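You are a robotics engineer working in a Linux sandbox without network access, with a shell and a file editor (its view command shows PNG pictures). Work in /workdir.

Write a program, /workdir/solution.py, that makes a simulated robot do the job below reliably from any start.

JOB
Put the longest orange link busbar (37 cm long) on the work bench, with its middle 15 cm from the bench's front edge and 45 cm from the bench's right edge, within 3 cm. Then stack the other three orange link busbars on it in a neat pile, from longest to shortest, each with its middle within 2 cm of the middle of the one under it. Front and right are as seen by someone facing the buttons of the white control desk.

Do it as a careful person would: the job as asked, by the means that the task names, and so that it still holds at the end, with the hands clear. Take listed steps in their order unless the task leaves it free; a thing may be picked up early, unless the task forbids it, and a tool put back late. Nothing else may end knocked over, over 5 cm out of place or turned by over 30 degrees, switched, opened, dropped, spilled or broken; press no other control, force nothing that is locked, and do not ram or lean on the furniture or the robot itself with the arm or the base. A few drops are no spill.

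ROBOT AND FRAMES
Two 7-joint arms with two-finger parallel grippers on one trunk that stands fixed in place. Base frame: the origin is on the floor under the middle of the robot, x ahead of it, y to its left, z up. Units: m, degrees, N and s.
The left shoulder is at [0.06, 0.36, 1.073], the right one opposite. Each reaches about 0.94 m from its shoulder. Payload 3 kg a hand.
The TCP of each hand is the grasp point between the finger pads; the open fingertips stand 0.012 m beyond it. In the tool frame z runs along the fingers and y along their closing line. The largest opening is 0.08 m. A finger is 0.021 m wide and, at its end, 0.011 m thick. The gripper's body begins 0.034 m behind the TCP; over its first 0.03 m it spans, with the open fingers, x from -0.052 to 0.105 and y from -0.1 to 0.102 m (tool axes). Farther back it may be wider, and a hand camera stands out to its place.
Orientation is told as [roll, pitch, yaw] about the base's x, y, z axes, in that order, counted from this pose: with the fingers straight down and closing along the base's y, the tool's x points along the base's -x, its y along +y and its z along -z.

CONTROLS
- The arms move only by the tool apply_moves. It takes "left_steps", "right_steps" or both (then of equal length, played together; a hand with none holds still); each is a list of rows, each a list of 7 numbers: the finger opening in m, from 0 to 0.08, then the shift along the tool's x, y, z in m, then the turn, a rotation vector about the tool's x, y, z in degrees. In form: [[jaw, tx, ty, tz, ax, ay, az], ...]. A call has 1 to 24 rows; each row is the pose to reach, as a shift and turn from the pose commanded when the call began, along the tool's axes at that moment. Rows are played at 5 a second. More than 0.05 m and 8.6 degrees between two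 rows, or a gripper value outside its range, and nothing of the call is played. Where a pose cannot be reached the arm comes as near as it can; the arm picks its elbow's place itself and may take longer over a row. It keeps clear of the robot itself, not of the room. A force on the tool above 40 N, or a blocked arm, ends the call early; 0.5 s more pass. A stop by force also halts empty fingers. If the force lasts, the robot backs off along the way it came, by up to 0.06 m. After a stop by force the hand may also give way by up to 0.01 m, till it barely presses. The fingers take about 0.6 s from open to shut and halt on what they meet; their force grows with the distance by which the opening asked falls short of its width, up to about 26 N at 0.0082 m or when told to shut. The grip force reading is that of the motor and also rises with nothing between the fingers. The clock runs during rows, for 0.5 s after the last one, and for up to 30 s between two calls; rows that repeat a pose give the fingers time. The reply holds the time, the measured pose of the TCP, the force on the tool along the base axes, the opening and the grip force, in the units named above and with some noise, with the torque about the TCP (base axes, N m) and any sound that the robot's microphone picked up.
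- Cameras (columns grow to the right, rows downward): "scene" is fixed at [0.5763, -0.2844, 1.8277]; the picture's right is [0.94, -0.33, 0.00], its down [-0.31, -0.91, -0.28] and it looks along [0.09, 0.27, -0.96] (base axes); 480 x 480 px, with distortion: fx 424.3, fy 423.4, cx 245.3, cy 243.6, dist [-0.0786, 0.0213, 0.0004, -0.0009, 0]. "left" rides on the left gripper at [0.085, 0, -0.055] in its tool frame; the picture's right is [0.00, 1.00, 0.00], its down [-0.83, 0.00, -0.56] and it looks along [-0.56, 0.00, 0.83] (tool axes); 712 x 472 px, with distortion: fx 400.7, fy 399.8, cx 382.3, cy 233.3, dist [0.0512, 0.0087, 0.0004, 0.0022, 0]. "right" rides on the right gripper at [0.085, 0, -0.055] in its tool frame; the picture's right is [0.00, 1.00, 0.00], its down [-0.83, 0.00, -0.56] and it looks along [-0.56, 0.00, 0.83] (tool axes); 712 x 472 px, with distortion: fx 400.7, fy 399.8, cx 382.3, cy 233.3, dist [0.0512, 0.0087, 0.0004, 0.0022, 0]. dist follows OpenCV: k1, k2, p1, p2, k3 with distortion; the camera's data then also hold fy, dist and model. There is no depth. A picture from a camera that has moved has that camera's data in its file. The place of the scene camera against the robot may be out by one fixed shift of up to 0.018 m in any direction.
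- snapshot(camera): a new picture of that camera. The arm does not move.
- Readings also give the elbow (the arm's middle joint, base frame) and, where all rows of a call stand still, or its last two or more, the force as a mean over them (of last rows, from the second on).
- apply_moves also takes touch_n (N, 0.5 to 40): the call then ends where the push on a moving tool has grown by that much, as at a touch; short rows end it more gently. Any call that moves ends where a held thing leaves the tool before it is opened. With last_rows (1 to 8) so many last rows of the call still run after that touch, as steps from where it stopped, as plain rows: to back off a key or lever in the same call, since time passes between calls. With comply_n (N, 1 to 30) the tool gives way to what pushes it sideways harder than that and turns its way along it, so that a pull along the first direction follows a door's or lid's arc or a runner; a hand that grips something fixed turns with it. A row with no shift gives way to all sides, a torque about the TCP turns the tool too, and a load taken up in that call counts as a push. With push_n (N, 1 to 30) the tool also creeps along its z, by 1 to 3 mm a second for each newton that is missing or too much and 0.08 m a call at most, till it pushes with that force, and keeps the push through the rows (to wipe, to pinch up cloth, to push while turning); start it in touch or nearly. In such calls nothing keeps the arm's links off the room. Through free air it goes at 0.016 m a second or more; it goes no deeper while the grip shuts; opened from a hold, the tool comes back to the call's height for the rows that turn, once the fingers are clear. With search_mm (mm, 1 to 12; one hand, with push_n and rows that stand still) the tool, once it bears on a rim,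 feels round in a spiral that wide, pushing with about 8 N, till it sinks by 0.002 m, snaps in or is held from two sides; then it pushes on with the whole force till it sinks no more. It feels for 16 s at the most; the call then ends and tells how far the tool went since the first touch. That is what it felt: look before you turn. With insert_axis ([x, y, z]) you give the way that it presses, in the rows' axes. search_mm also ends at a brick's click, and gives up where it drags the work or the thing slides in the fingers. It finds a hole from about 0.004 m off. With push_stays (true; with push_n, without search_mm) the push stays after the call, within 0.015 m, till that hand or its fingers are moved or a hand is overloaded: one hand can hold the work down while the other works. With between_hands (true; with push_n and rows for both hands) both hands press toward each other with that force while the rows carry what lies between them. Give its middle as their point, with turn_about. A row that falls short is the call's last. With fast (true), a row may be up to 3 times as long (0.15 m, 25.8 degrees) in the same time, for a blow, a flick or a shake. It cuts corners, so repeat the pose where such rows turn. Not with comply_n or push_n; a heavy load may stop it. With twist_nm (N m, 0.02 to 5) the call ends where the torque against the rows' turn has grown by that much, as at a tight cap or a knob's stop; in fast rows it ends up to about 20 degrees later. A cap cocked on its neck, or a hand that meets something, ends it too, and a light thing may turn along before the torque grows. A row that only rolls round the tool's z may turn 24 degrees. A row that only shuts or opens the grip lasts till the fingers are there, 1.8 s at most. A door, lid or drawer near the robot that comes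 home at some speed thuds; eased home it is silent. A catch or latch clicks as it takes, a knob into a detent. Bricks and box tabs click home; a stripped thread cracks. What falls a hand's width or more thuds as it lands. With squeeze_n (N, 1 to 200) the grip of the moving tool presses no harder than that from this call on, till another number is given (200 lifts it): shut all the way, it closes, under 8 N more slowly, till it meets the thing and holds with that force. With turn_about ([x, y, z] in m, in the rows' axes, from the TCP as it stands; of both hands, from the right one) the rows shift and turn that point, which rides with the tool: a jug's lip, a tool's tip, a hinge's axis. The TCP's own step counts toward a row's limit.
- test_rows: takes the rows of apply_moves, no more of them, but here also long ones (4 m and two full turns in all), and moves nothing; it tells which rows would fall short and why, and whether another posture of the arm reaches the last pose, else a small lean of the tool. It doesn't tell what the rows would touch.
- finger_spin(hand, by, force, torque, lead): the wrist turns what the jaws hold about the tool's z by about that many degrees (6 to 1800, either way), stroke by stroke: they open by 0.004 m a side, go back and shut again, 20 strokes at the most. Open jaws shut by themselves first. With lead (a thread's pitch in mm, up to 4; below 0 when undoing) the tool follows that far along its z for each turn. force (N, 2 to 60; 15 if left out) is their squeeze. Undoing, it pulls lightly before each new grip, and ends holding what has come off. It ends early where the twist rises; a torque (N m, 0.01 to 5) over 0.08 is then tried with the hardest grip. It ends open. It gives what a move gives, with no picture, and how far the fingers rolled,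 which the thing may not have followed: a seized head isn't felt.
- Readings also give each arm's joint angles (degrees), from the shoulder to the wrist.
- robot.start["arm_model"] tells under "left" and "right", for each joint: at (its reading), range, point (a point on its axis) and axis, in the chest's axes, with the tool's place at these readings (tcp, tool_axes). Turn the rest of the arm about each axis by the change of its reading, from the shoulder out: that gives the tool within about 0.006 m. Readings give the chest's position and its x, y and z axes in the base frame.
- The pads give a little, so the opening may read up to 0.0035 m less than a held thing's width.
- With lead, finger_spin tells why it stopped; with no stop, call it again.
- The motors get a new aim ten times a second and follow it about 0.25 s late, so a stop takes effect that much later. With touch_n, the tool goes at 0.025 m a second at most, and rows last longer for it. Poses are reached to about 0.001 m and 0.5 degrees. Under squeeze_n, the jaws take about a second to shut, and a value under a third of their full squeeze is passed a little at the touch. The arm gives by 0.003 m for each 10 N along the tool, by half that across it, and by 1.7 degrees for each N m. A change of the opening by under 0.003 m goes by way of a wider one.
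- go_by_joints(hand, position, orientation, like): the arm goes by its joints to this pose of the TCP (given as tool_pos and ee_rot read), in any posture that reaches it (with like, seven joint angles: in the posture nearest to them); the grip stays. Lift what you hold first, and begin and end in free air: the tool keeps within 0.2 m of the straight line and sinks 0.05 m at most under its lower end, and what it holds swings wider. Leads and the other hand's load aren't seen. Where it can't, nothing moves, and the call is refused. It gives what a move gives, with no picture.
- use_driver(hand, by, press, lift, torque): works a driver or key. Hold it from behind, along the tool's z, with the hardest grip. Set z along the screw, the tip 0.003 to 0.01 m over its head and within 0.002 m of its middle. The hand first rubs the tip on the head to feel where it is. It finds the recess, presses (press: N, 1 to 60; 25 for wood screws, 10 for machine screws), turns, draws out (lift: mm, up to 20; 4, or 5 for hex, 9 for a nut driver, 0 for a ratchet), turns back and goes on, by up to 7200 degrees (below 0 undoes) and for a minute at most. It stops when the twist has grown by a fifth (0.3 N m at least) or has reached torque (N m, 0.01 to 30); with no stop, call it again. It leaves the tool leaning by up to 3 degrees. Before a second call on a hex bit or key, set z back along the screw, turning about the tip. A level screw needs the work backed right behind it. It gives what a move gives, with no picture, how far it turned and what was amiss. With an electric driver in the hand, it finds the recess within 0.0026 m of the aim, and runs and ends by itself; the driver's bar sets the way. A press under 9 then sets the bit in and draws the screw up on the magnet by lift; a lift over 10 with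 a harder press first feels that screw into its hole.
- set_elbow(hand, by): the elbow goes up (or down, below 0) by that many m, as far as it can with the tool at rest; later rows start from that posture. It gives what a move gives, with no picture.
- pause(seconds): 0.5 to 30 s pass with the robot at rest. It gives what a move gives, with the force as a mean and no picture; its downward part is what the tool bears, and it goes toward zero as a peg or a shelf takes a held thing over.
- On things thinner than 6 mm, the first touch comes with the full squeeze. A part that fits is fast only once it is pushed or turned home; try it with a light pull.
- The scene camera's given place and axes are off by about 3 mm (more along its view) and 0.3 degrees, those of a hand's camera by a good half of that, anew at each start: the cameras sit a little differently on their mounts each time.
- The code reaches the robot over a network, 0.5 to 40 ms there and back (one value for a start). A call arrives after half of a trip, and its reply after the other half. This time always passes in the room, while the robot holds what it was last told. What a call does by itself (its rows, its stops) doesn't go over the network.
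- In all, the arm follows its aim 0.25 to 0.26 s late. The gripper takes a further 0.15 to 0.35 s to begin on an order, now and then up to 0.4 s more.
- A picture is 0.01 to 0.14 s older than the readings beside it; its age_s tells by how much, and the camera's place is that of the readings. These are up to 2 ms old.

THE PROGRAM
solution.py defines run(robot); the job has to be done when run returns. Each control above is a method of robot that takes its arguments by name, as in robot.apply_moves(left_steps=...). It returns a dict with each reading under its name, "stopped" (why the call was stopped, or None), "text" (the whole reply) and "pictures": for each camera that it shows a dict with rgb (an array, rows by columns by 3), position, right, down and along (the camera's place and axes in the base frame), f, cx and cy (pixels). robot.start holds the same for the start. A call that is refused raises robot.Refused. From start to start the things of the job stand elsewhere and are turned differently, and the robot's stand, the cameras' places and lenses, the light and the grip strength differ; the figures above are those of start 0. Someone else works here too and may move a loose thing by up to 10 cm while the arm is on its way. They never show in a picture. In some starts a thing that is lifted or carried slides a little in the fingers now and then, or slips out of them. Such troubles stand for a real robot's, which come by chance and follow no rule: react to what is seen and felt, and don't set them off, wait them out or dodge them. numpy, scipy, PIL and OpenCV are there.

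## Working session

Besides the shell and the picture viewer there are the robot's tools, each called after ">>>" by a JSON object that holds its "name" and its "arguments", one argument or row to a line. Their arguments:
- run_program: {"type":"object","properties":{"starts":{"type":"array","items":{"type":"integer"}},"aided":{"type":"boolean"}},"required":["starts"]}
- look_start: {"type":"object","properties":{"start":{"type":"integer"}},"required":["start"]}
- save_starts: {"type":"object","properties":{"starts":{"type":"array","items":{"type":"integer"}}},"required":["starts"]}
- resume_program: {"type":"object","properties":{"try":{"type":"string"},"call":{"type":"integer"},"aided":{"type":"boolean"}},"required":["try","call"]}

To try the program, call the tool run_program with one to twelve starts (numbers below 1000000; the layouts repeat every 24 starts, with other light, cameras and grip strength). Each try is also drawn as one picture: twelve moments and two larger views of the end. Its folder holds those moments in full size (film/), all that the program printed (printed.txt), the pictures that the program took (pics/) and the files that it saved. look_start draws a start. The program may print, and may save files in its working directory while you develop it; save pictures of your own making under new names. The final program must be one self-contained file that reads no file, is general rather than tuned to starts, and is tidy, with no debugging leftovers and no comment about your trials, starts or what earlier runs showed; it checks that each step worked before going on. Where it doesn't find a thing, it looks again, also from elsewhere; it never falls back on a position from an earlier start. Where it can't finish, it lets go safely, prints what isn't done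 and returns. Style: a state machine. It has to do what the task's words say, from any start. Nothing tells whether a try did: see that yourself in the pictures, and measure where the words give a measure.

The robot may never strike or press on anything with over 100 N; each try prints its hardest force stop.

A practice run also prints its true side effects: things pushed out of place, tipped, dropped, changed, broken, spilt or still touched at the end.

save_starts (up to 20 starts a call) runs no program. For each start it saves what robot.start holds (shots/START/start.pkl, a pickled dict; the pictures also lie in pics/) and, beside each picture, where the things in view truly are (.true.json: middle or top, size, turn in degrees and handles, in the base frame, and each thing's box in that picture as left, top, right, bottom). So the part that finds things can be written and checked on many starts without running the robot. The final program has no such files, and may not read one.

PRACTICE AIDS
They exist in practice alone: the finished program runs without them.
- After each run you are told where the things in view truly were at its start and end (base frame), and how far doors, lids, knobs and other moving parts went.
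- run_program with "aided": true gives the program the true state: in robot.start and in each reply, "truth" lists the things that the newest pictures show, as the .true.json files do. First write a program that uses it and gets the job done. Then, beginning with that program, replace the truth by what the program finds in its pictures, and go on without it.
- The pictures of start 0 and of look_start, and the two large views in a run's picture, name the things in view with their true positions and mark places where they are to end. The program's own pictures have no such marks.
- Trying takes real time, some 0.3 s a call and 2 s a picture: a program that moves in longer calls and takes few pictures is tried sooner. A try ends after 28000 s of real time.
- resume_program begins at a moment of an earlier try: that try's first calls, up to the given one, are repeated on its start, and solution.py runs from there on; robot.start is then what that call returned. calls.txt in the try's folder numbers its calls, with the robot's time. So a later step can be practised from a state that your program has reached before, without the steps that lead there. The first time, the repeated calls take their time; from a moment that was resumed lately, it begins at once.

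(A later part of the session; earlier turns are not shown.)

View /workdir/runs/003_start23/film.png

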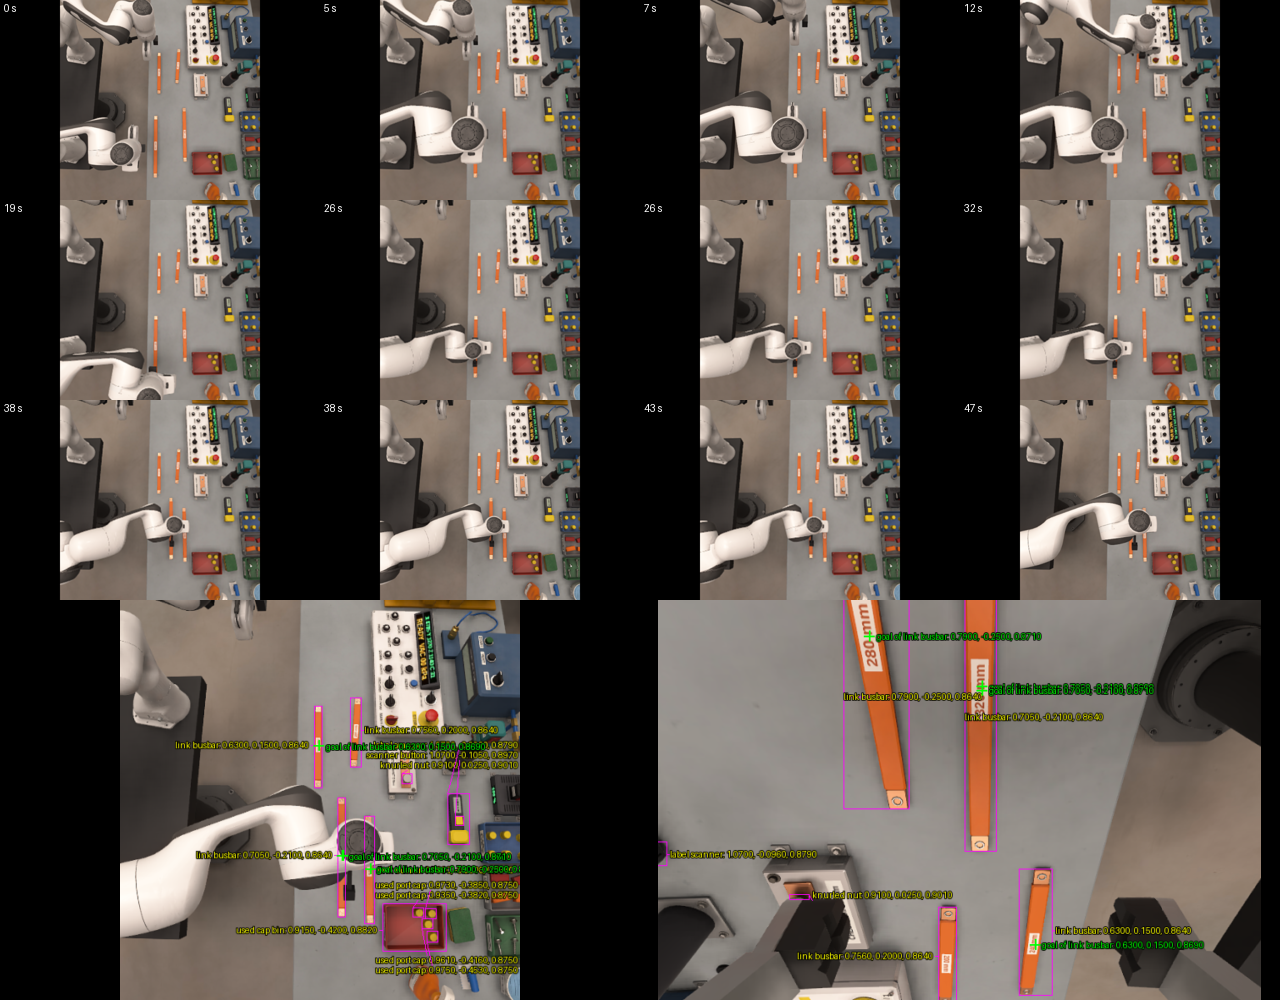

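```bash
cd /workdir; cat > solution.py <<'E'
import numpy as np, time, pickle
from scipy.spatial.transform import Rotation as Rot
R0=np.diag([-1.,1,-1])
def ori(yaw,pitch=0,roll=0): return Rot.from_euler('xyz',[roll,pitch,yaw],degrees=True).as_matrix()@R0
def run(robot):
    st={'r':robot.start}; jaw={'left':.08,'right':.08}; log=[]
    def pose(h):
        r=st['r']; e=r[h+'_ee_rot']; return np.array(r[h+'_tool_pos']),ori(e[2],e[1],e[0])
    def show(tag,r,h):
        print(tag,r['time_s'],(r['stopped'] or '')[:60],r[h+'_tool_pos'],r[h+'_ee_rot'],r[h+'_ft_force'],r[h+'_moment'],r[h+'_grip_width'],r[h+'_grip_force'])
    def move(h,p,R,j=None,step=.035,hold=1,tag='',**kw):
        if j is not None: jaw[h]=j
        p0,Q=pose(h); d=Q.T@(np.array(p)-p0); rv=Rot.from_matrix(Q.T@R).as_rotvec(degrees=True)
        n=int(max(1,np.ceil(np.linalg.norm(d)/step),np.ceil(np.linalg.norm(rv)/7)))
        n=min(n,24-hold)
        rows=[[jaw[h],*(d*k/n),*(rv*k/n)] for k in range(1,n+1)]
        rows+=[rows[-1]]*hold
        r=robot.apply_moves(**{h+'_steps':[[float(x) for x in w] for w in rows]},**kw); st['r']=r; show(tag,r,h); return r
    def snap(h,tag):
        r=robot.snapshot(camera=h); p=r['pictures'][h]
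        log.append(dict(tag=tag,hand=h,pic=p,pose=pose(h),jaw=st['r'][h+'_grip_width'],truth=r.get('truth')))
        print('   snap',len(log)-1,tag,[(t['centre'],t['yaw'],t['tilt']) for t in r['truth'] if t['name']=='link busbar'])
    bars=sorted([t for t in robot.start['truth'] if t['name']=='link busbar'],key=lambda t:-t['size'][0])
    move('right',[.5,-.55,1.25],ori(0),tag='s1'); snap('right','s1')
    move('right',[.62,-.25,1.25],ori(0),tag='s2'); snap('right','s2')
    move('left',[.62,.2,1.25],ori(0),tag='s3'); snap('left','s3')
    move('left',[.45,.4,1.15],ori(0),tag='park')
    def pick(h,x,y,yaw,z=.8735):
        move(h,[x,y,.99],ori(yaw),j=.05,tag='hover'); snap(h,'hover')
        move(h,[x,y,.9],ori(yaw),j=.04,tag='low'); snap(h,'low')
        move(h,[x,y,z],ori(yaw),step=.006,tag='down')
        move(h,[x,y,z],ori(yaw),j=0,hold=5,tag='close'); snap(h,'closed')
        move(h,[x,y,.915],ori(yaw),step=.008,hold=3,tag='lift'); snap(h,'lifted')
    def put(h,x,y,yaw,z,side=0):
        if side:
            move(h,[x+side,y,.92],ori(yaw),step=.02,tag='side'); snap(h,'side')
        move(h,[x,y,.915],ori(yaw),step=.02,tag='carry'); snap(h,'over')
        move(h,[x,y,z+.008],ori(yaw),step=.01,tag='low')
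        move(h,[x,y,z-.01],ori(yaw),step=.001,tag='touch',touch_n=4)
        p,_=pose(h)
        move(h,p,ori(yaw),j=.036,hold=4,tag='open'); snap(h,'opened')
        move(h,[x,y,.99],ori(yaw),j=.036,tag='up'); snap(h,'after')
    gx,gy=.705,-.21
    b=bars[0]['centre']; pick('right',b[0],b[1],90); put('right',gx,gy,90,.8735)
    b=bars[1]['centre']; pick('right',b[0],b[1],90); put('right',gx,gy,90,.8815,.06)
    b=bars[2]['centre']; pick('right',b[0],b[1],90); put('right',gx,gy,90,.8895,-.06)
    move('right',[.5,-.4,1.2],ori(0),j=.08,tag='park'); snap('right','park')
    b=bars[3]['centre']; a=np.radians(86); pick('left',b[0]-.085*np.cos(a),b[1]-.085*np.sin(a),-94)
    st['r']=robot.pause(seconds=3); show('p',st['r'],'left'); snap('left','paused')
    put('left',.63,0.0,-90,.8735)
    move('left',[.45,.4,1.15],ori(0),j=.08,tag='park')
    pick('right',.63,.085,90); put('right',gx,gy,90,.8975,-.06)
    move('right',[.62,-.2,1.2],ori(0),j=.08,tag='s2'); snap('right','end')
    pickle.dump(log,open('log.pkl','wb'))
E
echo ok
```

```text
ok
```

>>> {"name": "run_program", "arguments": {
  "starts": [23],
  "aided": true
}}

```text
start 23: the program ran to its end; ended at 129 s after 105 calls; force stops 0; side effects: none; picture: runs/004_start23/film.png
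truly, at the start (base frame, m): link busbar middle [0.612, -0.321, 0.864], turned -90.0 degrees; bench front strip top [0.695, 0.54, 0.86], turned -90.0 degrees; link busbar middle [0.79, -0.25, 0.864], turned -90.0 degrees; link busbar middle [0.63, 0.15, 0.864], turned -90.0 degrees; link busbar middle [0.756, 0.2, 0.864], turned 86.0 degrees; main switch middle [0.865, 0.216, 0.927], turned to 90.0 degrees (shut 0.0, open 90.0); mode switch middle [0.865, 0.281, 0.927], turned to 0.0 degrees (shut 0.0, open 90.0); vacuum switch middle [0.865, 0.346, 0.927], turned to 0.0 degrees (shut 0.0, open 90.0); swing across button middle [0.865, 0.405, 0.923], slid to -0.0 (shut 0.0, open 0.004); knurled nut middle [0.91, 0.025, 0.901], turned -90.0 degrees; lower button middle [0.865, 0.46, 0.923], slid to -0.0 (shut 0.0, open 0.004); reset button middle [0.947, 0.35, 0.923], slid to -0.0 (shut 0.0, open 0.004); emergency stop button middle [0.988, 0.221, 0.944], slid to 0.0 (shut 0.0, open 0.008)
truly, at the end (base frame, m): link busbar middle [0.705, -0.21, 0.864], turned -90.0 degrees; bench front strip top [0.695, 0.54, 0.86], turned -90.0 degrees; link busbar middle [0.706, -0.209, 0.872], turned -90.0 degrees; link busbar middle [0.705, -0.21, 0.88], turned -90.0 degrees; link busbar middle [0.705, -0.211, 0.888], turned 90.0 degrees
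truly, parts that move: main switch turns from 0 (shut) to 90 (open) degrees: 90 at the start, 90 to 90 on the way, 90 at the end; mode switch turns from 0 (shut) to 90 (open) degrees: 0 at the start, 0 to 0 on the way, 0 at the end; vacuum switch turns from 0 (shut) to 90 (open) degrees: 0 at the start, 0 to 0 on the way, 0 at the end; swing across button slides from 0 (shut) to 4 (open) mm: -0 at the start, -0 to -0 on the way, -0 at the end; lower button slides from 0 (shut) to 4 (open) mm: -0 at the start, -0 to -0 on the way, -0 at the end; reset button slides from 0 (shut) to 4 (open) mm: -0 at the start, -0 to -0 on the way, -0 at the end; emergency stop button slides from 0 (shut) to 8 (open) mm: 0 at the start, 0 to 0 on the way, 0 at the end; degreaser bottle trigger turns from 0 (shut) to 20 (open) degrees: -0 at the start, -0 to -0 on the way, -0 at the end
0.0, 0), ([0.631, 0.086, 0.864], 90.0, 0)]
low 108.3  [0.6304, 0.0843, 0.9005] [0.0, -0.1, 90.0] [0.6, -1.3, -0.1] [0.0, -0.02, -0.02] 0.04 0.0
   snap 36 low [([0.705, -0.21, 0.864], -90.0, 0), ([0.706, -0.209, 0.872], -90.0, 0), ([0.705, -0.21, 0.88], -90.0, 0), ([0.631, 0.086, 0.864], 90.0, 0)]
down 110.1  [0.6301, 0.0854, 0.874] [0.0, -0.1, 90.0] [0.7, -0.4, 0.5] [-0.04, 0.01, 0.03] 0.04 0.1
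close 111.8  [0.6301, 0.0855, 0.874] [0.0, -0.2, 89.9] [-1.4, 0.2, 2.3] [-0.34, 0.04, -0.13] 0.0214 32.1
   snap 37 closed [([0.705, -0.21, 0.864], -90.0, 0), ([0.706, -0.209, 0.872], -90.0, 0), ([0.705, -0.21, 0.88], -90.0, 0), ([0.63, 0.086, 0.864], 90.0, 0)]
lift 114.1  [0.6294, 0.0846, 0.9136] [0.0, 0.3, 89.9] [-0.4, 0.2, -1.6] [0.04, -0.04, -0.03] 0.0214 32.1
   snap 38 lifted [([0.705, -0.21, 0.864], -90.0, 0), ([0.706, -0.209, 0.872], -90.0, 0), ([0.705, -0.21, 0.88], -90.0, 0), ([0.629, 0.085, 0.904], 90.0, 1)]
side 117.9  [0.6456, -0.2097, 0.9197] [0.0, -0.2, 90.0] [0.1, -0.6, -1.1] [0.02, -0.01, 0.03] 0.0214 32.1
   snap 39 side [([0.705, -0.21, 0.864], -90.0, 0), ([0.706, -0.209, 0.872], -90.0, 0), ([0.705, -0.21, 0.88], -90.0, 0), ([0.646, -0.209, 0.91], 90.0, 0)]
carry 119.2  [0.7055, -0.2093, 0.9147] [0.0, -0.2, 90.0] [0.3, -0.3, -0.4] [0.01, -0.01, -0.02] 0.0214 32.1
   snap 40 over [([0.705, -0.21, 0.864], -90.0, 0), ([0.706, -0.209, 0.872], -90.0, 0), ([0.705, -0.21, 0.88], -90.0, 0), ([0.705, -0.209, 0.905], 90.0, 0)]
low 120.2  [0.7046, -0.2105, 0.9056] [0.0, 0.3, 90.0] [-0.6, -0.4, -1.7] [-0.01, 0.0, 0.02] 0.0214 31.6
touch 123.1 stopped in row 12 (right hand): the force on the tool change [0.7058, -0.2102, 0.8977] [0.0, -0.2, 90.1] [0.0, 0.1, 0.3] [-0.06, 0.02, -0.02] 0.0214 31.9
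open 124.7  [0.7045, -0.2106, 0.8975] [0.0, 0.4, 90.1] [-0.7, 0.3, -0.3] [0.02, 0.04, 0.02] 0.0363 0.2
   snap 41 opened [([0.705, -0.21, 0.864], -90.0, 0), ([0.706, -0.209, 0.872], -90.0, 0), ([0.705, -0.21, 0.88], -90.0, 0), ([0.705, -0.211, 0.888], 90.0, 0)]
up 126.0  [0.706, -0.2111, 0.9903] [-0.1, -0.2, 90.1] [-0.3, -0.1, -0.6] [0.02, 0.02, 0.04] 0.0363 0.0
   snap 42 after [([0.705, -0.21, 0.864], -90.0, 0), ([0.706, -0.209, 0.872], -90.0, 0), ([0.705, -0.21, 0.88], -90.0, 0), ([0.705, -0.211, 0.888], 90.0, 0)]
s2 129.3  [0.6204, -0.1986, 1.2001] [-0.3, 0.3, -0.2] [-0.1, 0.4, 0.7] [-0.01, 0.02, 0.01] 0.08 0.1
   snap 43 end [([0.705, -0.21, 0.864], -90.0, 0), ([0.706, -0.209, 0.872], -90.0, 0), ([0.705, -0.21, 0.88], -90.0, 0), ([0.705, -0.211, 0.888], 90.0, 0)]
```

```bash
cd /workdir/runs/004_start23; ls; sed -n '/snap 27/,/snap 34/p' printed.txt | cut -c1-230; cd /workdir; cat > dev/mont.py <<'E'
import pickle,sys,numpy as np,cv2
from PIL import Image
def montage(ims,path,cols=3,scale=1.0,tags=None):
    out=[]
    for k,im in enumerate(ims):
        im=cv2.resize(np.ascontiguousarray(im),None,fx=scale,fy=scale,interpolation=cv2.INTER_AREA)
        if tags: cv2.putText(im,str(tags[k]),(4,16),0,0.55,(255,255,0),1,cv2.LINE_AA)
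        out.append(im)
    h=max(i.shape[0] for i in out); w=max(i.shape[1] for i in out)
    rows=-(-len(out)//cols); M=np.zeros((rows*h,cols*w,3),np.uint8)
    for k,i in enumerate(out): M[k//cols*h:k//cols*h+i.shape[0],k%cols*w:k%cols*w+i.shape[1]]=i
    Image.fromarray(M).save(path)
if __name__=='__main__':
    log=pickle.load(open(sys.argv[1],'rb')); ids=[int(a) for a in sys.argv[3:]]
    montage([log[i]['pic']['rgb'] for i in ids],'/workdir/dev/m.png',3,float(sys.argv[2]),[f"{i} {log[i]['tag']}" for i in ids])
E
python3 dev/mont.py runs/004_start23/log.pkl 0.75 0 1 2 3 4 6 23 29 31 39 42 43
```

```text
calls.txt
film
film.png
log.pkl
pics
printed.txt
solution.py
   snap 27 hover [([0.705, -0.21, 0.864], -90.0, 0), ([0.706, -0.209, 0.872], -90.0, 0), ([0.705, -0.21, 0.88], -90.0, 0), ([0.756, 0.2, 0.864], 86.0, 0)]
low 79.9  [0.7502, 0.1146, 0.8998] [0.1, -0.3, -94.3] [0.4, 0.1, 0.1] [0.01, -0.02, -0.02] 0.04 0.1
   snap 28 low [([0.705, -0.21, 0.864], -90.0, 0), ([0.706, -0.209, 0.872], -90.0, 0), ([0.705, -0.21, 0.88], -90.0, 0), ([0.756, 0.2, 0.864], 86.0, 0)]
down 81.7  [0.7513, 0.1149, 0.8737] [0.1, 0.2, -93.8] [0.2, -0.6, -0.4] [0.0, -0.01, 0.01] 0.04 0.0
close 83.4  [0.7497, 0.115, 0.8737] [0.1, 0.2, -93.9] [0.6, -0.9, 0.5] [-0.02, 0.01, 0.0] 0.0215 31.8
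   snap 29 closed [([0.705, -0.21, 0.864], -90.0, 0), ([0.706, -0.209, 0.872], -90.0, 0), ([0.705, -0.21, 0.88], -90.0, 0), ([0.756, 0.2, 0.864], 86.0, 0)]
lift 85.7  [0.7505, 0.1158, 0.9138] [0.0, -0.1, -94.4] [0.6, 0.3, -2.0] [-0.1, 0.01, 0.01] 0.0215 31.9
   snap 30 lifted [([0.705, -0.21, 0.864], -90.0, 0), ([0.706, -0.209, 0.872], -90.0, 0), ([0.705, -0.21, 0.88], -90.0, 0), ([0.757, 0.201, 0.904], 85.0, 0)]
p 89.3  [0.7505, 0.1158, 0.9138] [0.0, -0.1, -94.4] [0.0, -0.1, -1.6] [-0.09, 0.06, 0.0] 0.0215 32.2
   snap 31 paused [([0.705, -0.21, 0.864], -90.0, 0), ([0.706, -0.209, 0.872], -90.0, 0), ([0.705, -0.21, 0.88], -90.0, 0), ([0.757, 0.201, 0.904], 85.0, 0)]
carry 91.8  [0.63, -0.0011, 0.9161] [0.0, -0.3, -89.9] [-0.4, 0.2, -1.7] [-0.13, 0.01, 0.02] 0.0215 32.6
   snap 32 over [([0.705, -0.21, 0.864], -90.0, 0), ([0.706, -0.209, 0.872], -90.0, 0), ([0.705, -0.21, 0.88], -90.0, 0), ([0.63, 0.084, 0.906], 90.0, 1)]
low 93.4  [0.6302, 0.0012, 0.8809] [0.0, 0.1, -89.9] [0.8, 0.0, -2.3] [-0.16, 0.0, -0.03] 0.0215 32.4
touch 96.3 stopped in row 12 (left hand): the force on the tool changed [0.6306, 0.0004, 0.8738] [0.0, 0.2, -89.9] [0.8, -0.8, -0.4] [-0.12, -0.06, 0.01] 0.0214 32.0
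open 97.8  [0.6306, 0.0004, 0.8737] [0.0, 0.2, -89.9] [0.1, 0.0, 0.2] [-0.05, -0.02, -0.01] 0.0364 0.1
   snap 33 opened [([0.705, -0.21, 0.864], -90.0, 0), ([0.706, -0.209, 0.872], -90.0, 0), ([0.705, -0.21, 0.88], -90.0, 0), ([0.631, 0.086, 0.864], 90.0, 0)]
up 99.3  [0.6304, 0.0008, 0.9902] [-0.1, -0.3, -90.3] [0.3, 0.1, -0.1] [0.01, 0.0, -0.01] 0.0364 0.1
   snap 34 after [([0.705, -0.21, 0.864], -90.0, 0), ([0.706, -0.209, 0.872], -90.0, 0), ([0.705, -0.21, 0.88], -90.0, 0), ([0.631, 0.086, 0.864], 90.0, 0)]
```

View /workdir/dev/m.png

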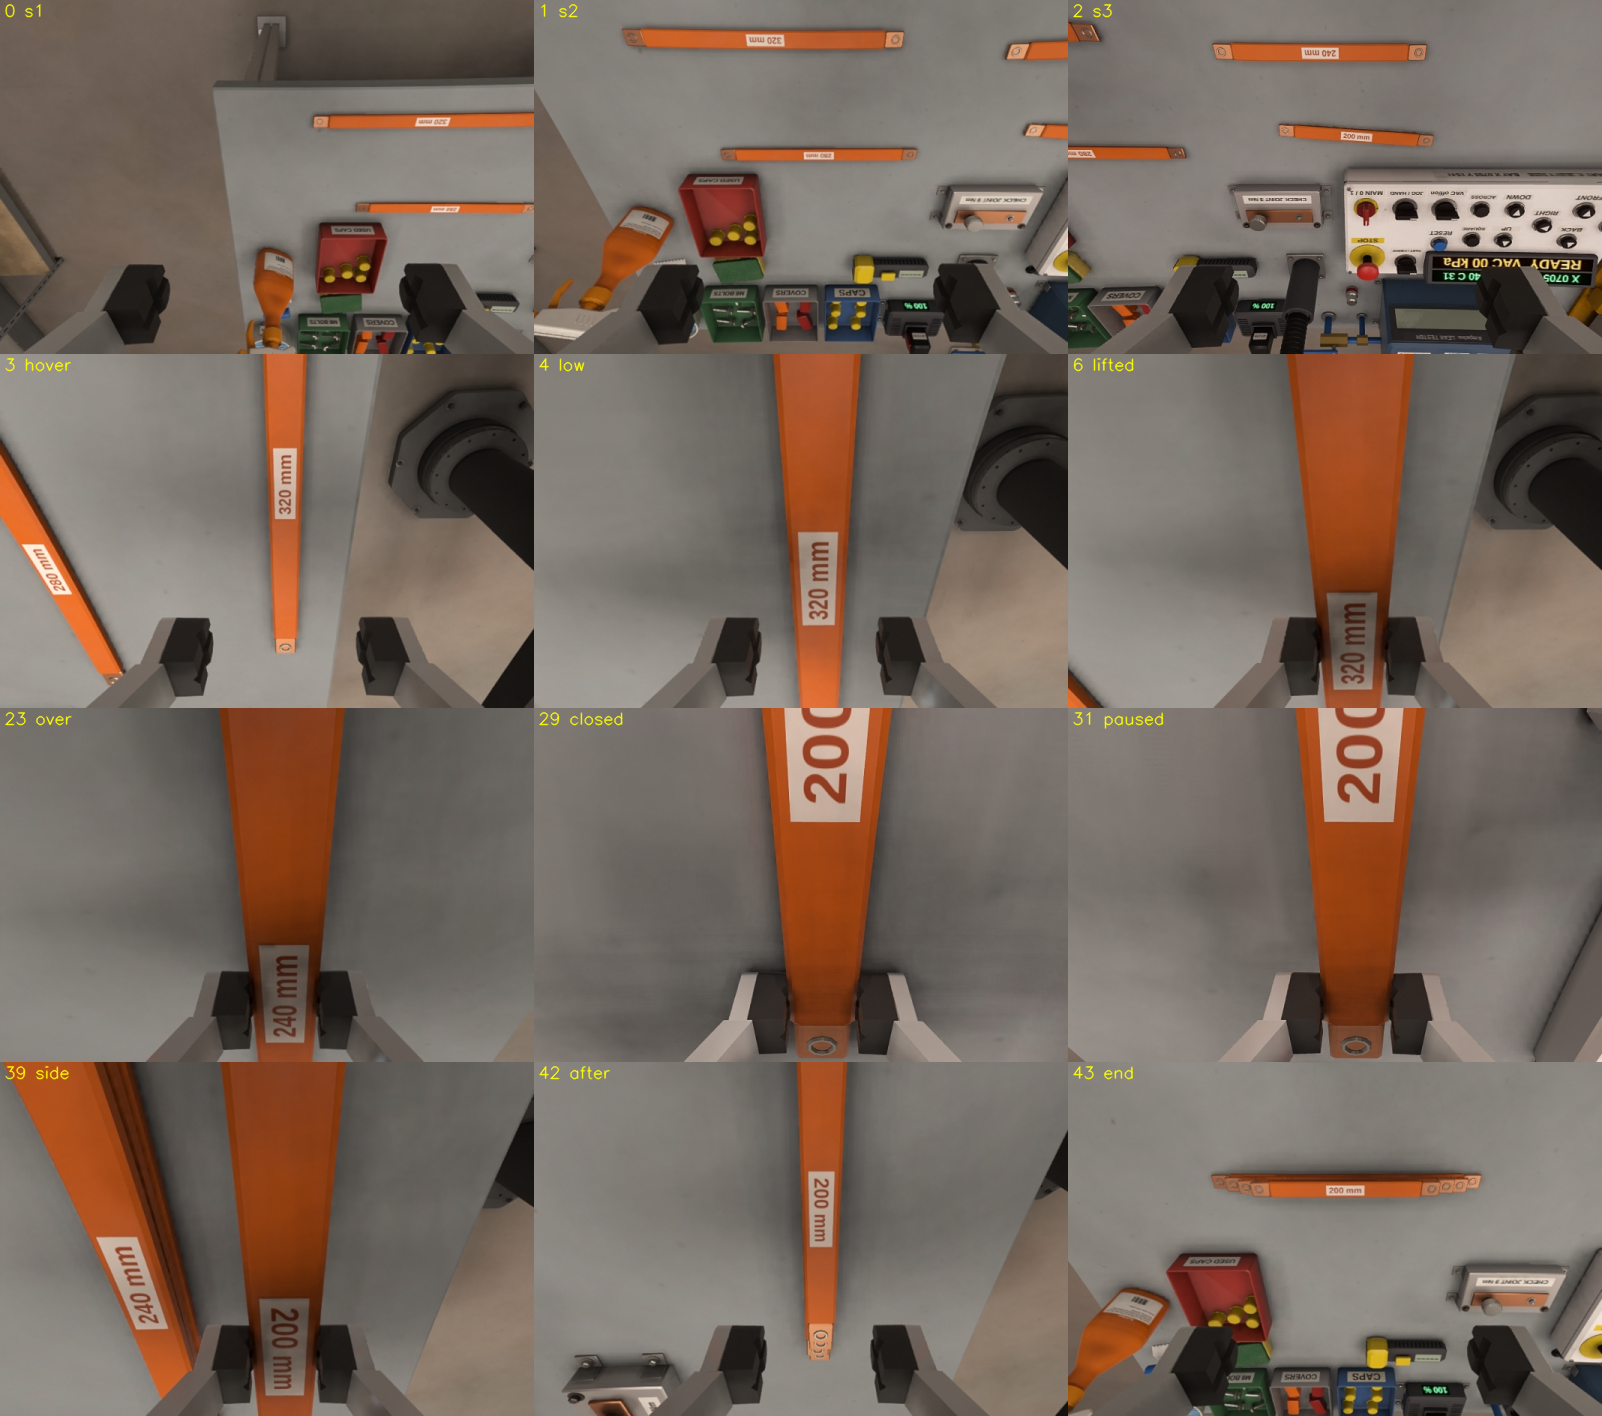

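```bash
cd /workdir; cat > dev/geo.py <<'E'
import numpy as np,cv2
def project(pic,P):
    d=np.asarray(P)-pic['position']; z=d@pic['along']; z=np.where(z>1e-3,z,np.nan)
    x=d@pic['right']/z; y=d@pic['down']/z; k1,k2,p1,p2,k3=pic['dist']; r=x*x+y*y
    g=1+r*(k1+r*(k2+r*k3))
    return pic['cx']+pic['f']*(x*g+2*p1*x*y+p2*(r+2*x*x)), pic['cy']+pic['fy']*(y*g+p1*(r+2*y*y)+2*p2*x*y)
def strip(pic,c,yaw,z,L=.22,W=.03,res=.0005):
    s=np.arange(-L,L,res); t=np.arange(-W,W,res); a=np.radians(yaw); u=np.array([np.cos(a),np.sin(a),0]); n=np.array([-u[1],u[0],0])
    P=np.array([c[0],c[1],z])+s[None,:,None]*u+t[:,None,None]*n
    U,V=project(pic,P)
    return cv2.remap(pic['rgb'],np.nan_to_num(U,nan=-9).astype('f4'),np.nan_to_num(V,nan=-9).astype('f4'),cv2.INTER_LINEAR),s,t
E
cat > dev/t1.py <<'E'
import pickle,sys;sys.path.insert(0,'dev')
from geo import *; from mont import montage
log=pickle.load(open('runs/004_start23/log.pkl','rb'))
ims=[];tags=[]
for i,L in [(1,.368),(1,.328),(2,.288),(2,.248),(3,.368),(4,.368),(6,.368),(27,.248),(29,.248),(39,.288),(42,.248),(43,.248)]:
    b=[t for t in log[i]['truth'] if t['name']=='link busbar' and t['size'][0]==L][0]
    im,s,t=strip(log[i]['pic'],b['centre'],b['yaw'],b['centre'][2]+.004,W=.02,res=.0004)
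    for k in range(-22,23): cv2.line(im,(int(550+k*25),0),(int(550+k*25),4 if k%5 else 9),(255,255,255))
    ims.append(im);tags.append(f'{i} {L}')
    if i in(1,2):
        hsv=cv2.cvtColor(im,cv2.COLOR_RGB2HSV); print(i,L,'sleeve',im[50,400],hsv[50,400],'cu',[ (im[35,int(550+g*(L/2-.005)/.0004)],hsv[35,int(550+g*(L/2-.005)/.0004)]) for g in(-1,1)],'bench',im[3,400])
montage(ims,'dev/m.png',1,1,tags)
E
python3 dev/t1.py
```

```text
1 0.368 sleeve [190  92  44] [ 10 196 190] cu [(array([161, 117,  90], dtype=uint8), array([ 11, 112, 161], dtype=uint8)), (array([134,  89,  64], dtype=uint8), array([ 11, 133, 134], dtype=uint8))] bench [255 255 255]
1 0.328 sleeve [201  93  34] [ 11 212 201] cu [(array([126, 102,  88], dtype=uint8), array([ 11,  77, 126], dtype=uint8)), (array([138,  92,  67], dtype=uint8), array([ 11, 131, 138], dtype=uint8))] bench [255 255 255]
2 0.288 sleeve [189  89  39] [ 10 202 189] cu [(array([153, 103,  73], dtype=uint8), array([ 11, 133, 153], dtype=uint8)), (array([202, 132,  94], dtype=uint8), array([ 11, 136, 202], dtype=uint8))] bench [255 255 255]
2 0.248 sleeve [199  92  35] [ 10 210 199] cu [(array([147, 110,  89], dtype=uint8), array([ 11, 101, 147], dtype=uint8)), (array([171, 113,  82], dtype=uint8), array([ 10, 133, 171], dtype=uint8))] bench [255 255 255]
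```

View /workdir/dev/m.png

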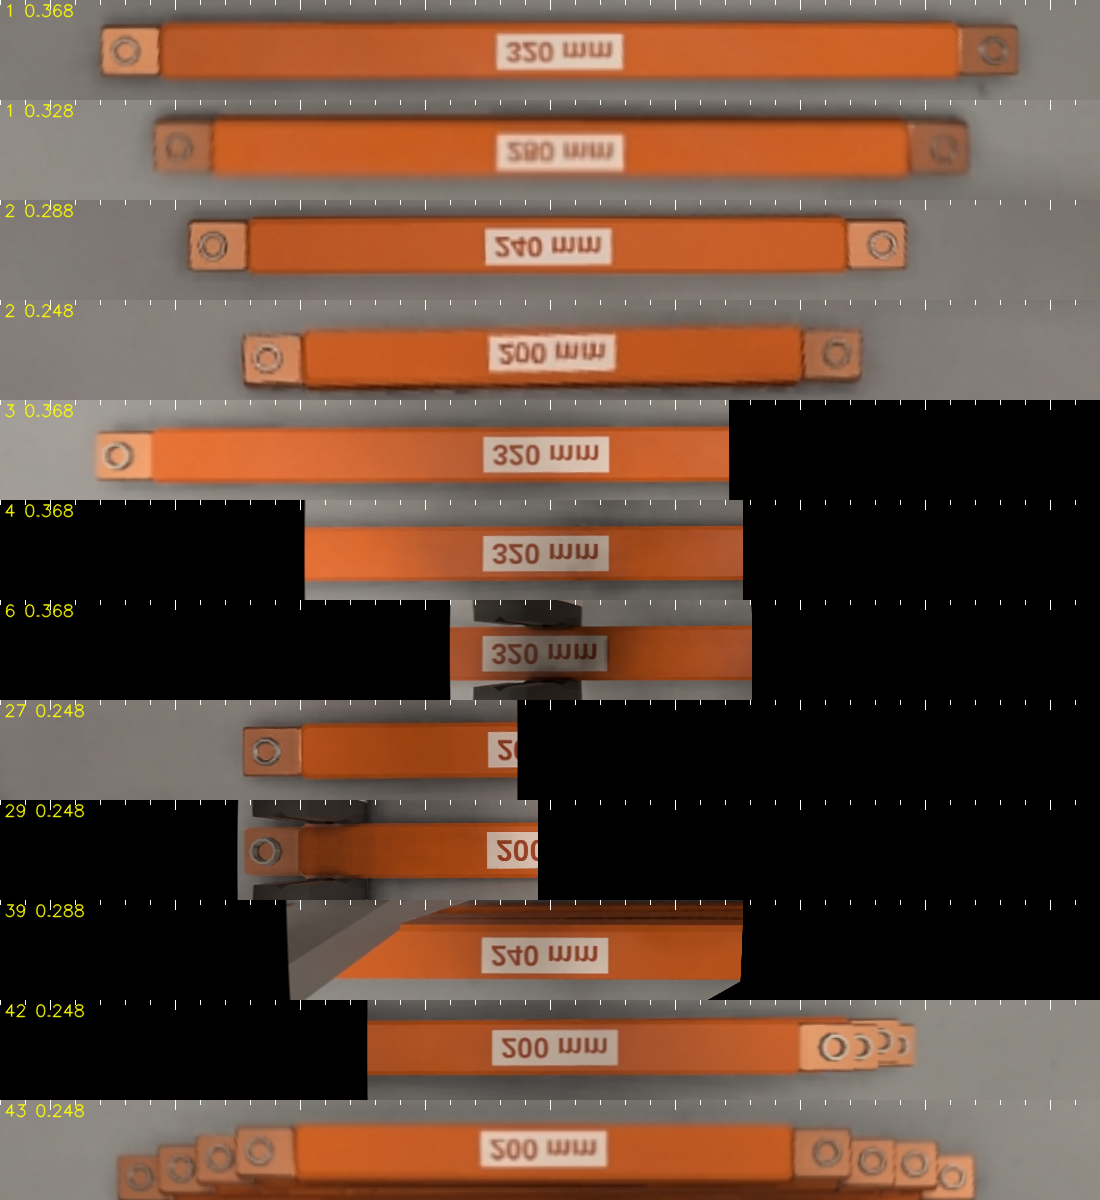

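```bash
cd /workdir; cat > solution.py <<'E'
import numpy as np, time, pickle
from scipy.spatial.transform import Rotation as Rot
R0=np.diag([-1.,1,-1])
def ori(yaw,pitch=0,roll=0): return Rot.from_euler('xyz',[roll,pitch,yaw],degrees=True).as_matrix()@R0
def run(robot):
    st={'r':robot.start}; log=[]
    def pose(h):
        r=st['r']; e=r[h+'_ee_rot']; return np.array(r[h+'_tool_pos']),ori(e[2],e[1],e[0])
    def rows(h,p,R,n=12):
        p0,Q=pose(h); d=Q.T@(np.array(p)-p0); rv=Rot.from_matrix(Q.T@R).as_rotvec(degrees=True)
        return [[.08,*map(float,d*min(k,n)/n),*map(float,rv*min(k,n)/n)] for k in range(1,n+2)]
    def snap(h,tag):
        r=robot.snapshot(camera=h); p=r['pictures'][h]
        log.append(dict(tag=tag,hand=h,pic=p,pose=pose(h),jaw=st['r'][h+'_grip_width'],truth=r.get('truth')))
    for tag,l,r in (('a',[.47,.3,1.3],[.47,-.5,1.3]),('b',[.6,.25,1.3],[.6,-.25,1.3])):
        st['r']=robot.apply_moves(left_steps=rows('left',l,ori(0)),right_steps=rows('right',r,ori(0)))
        snap('right',tag); snap('left',tag)
    pickle.dump(log,open('log.pkl','wb'))
E
```

```text
(no output)
```

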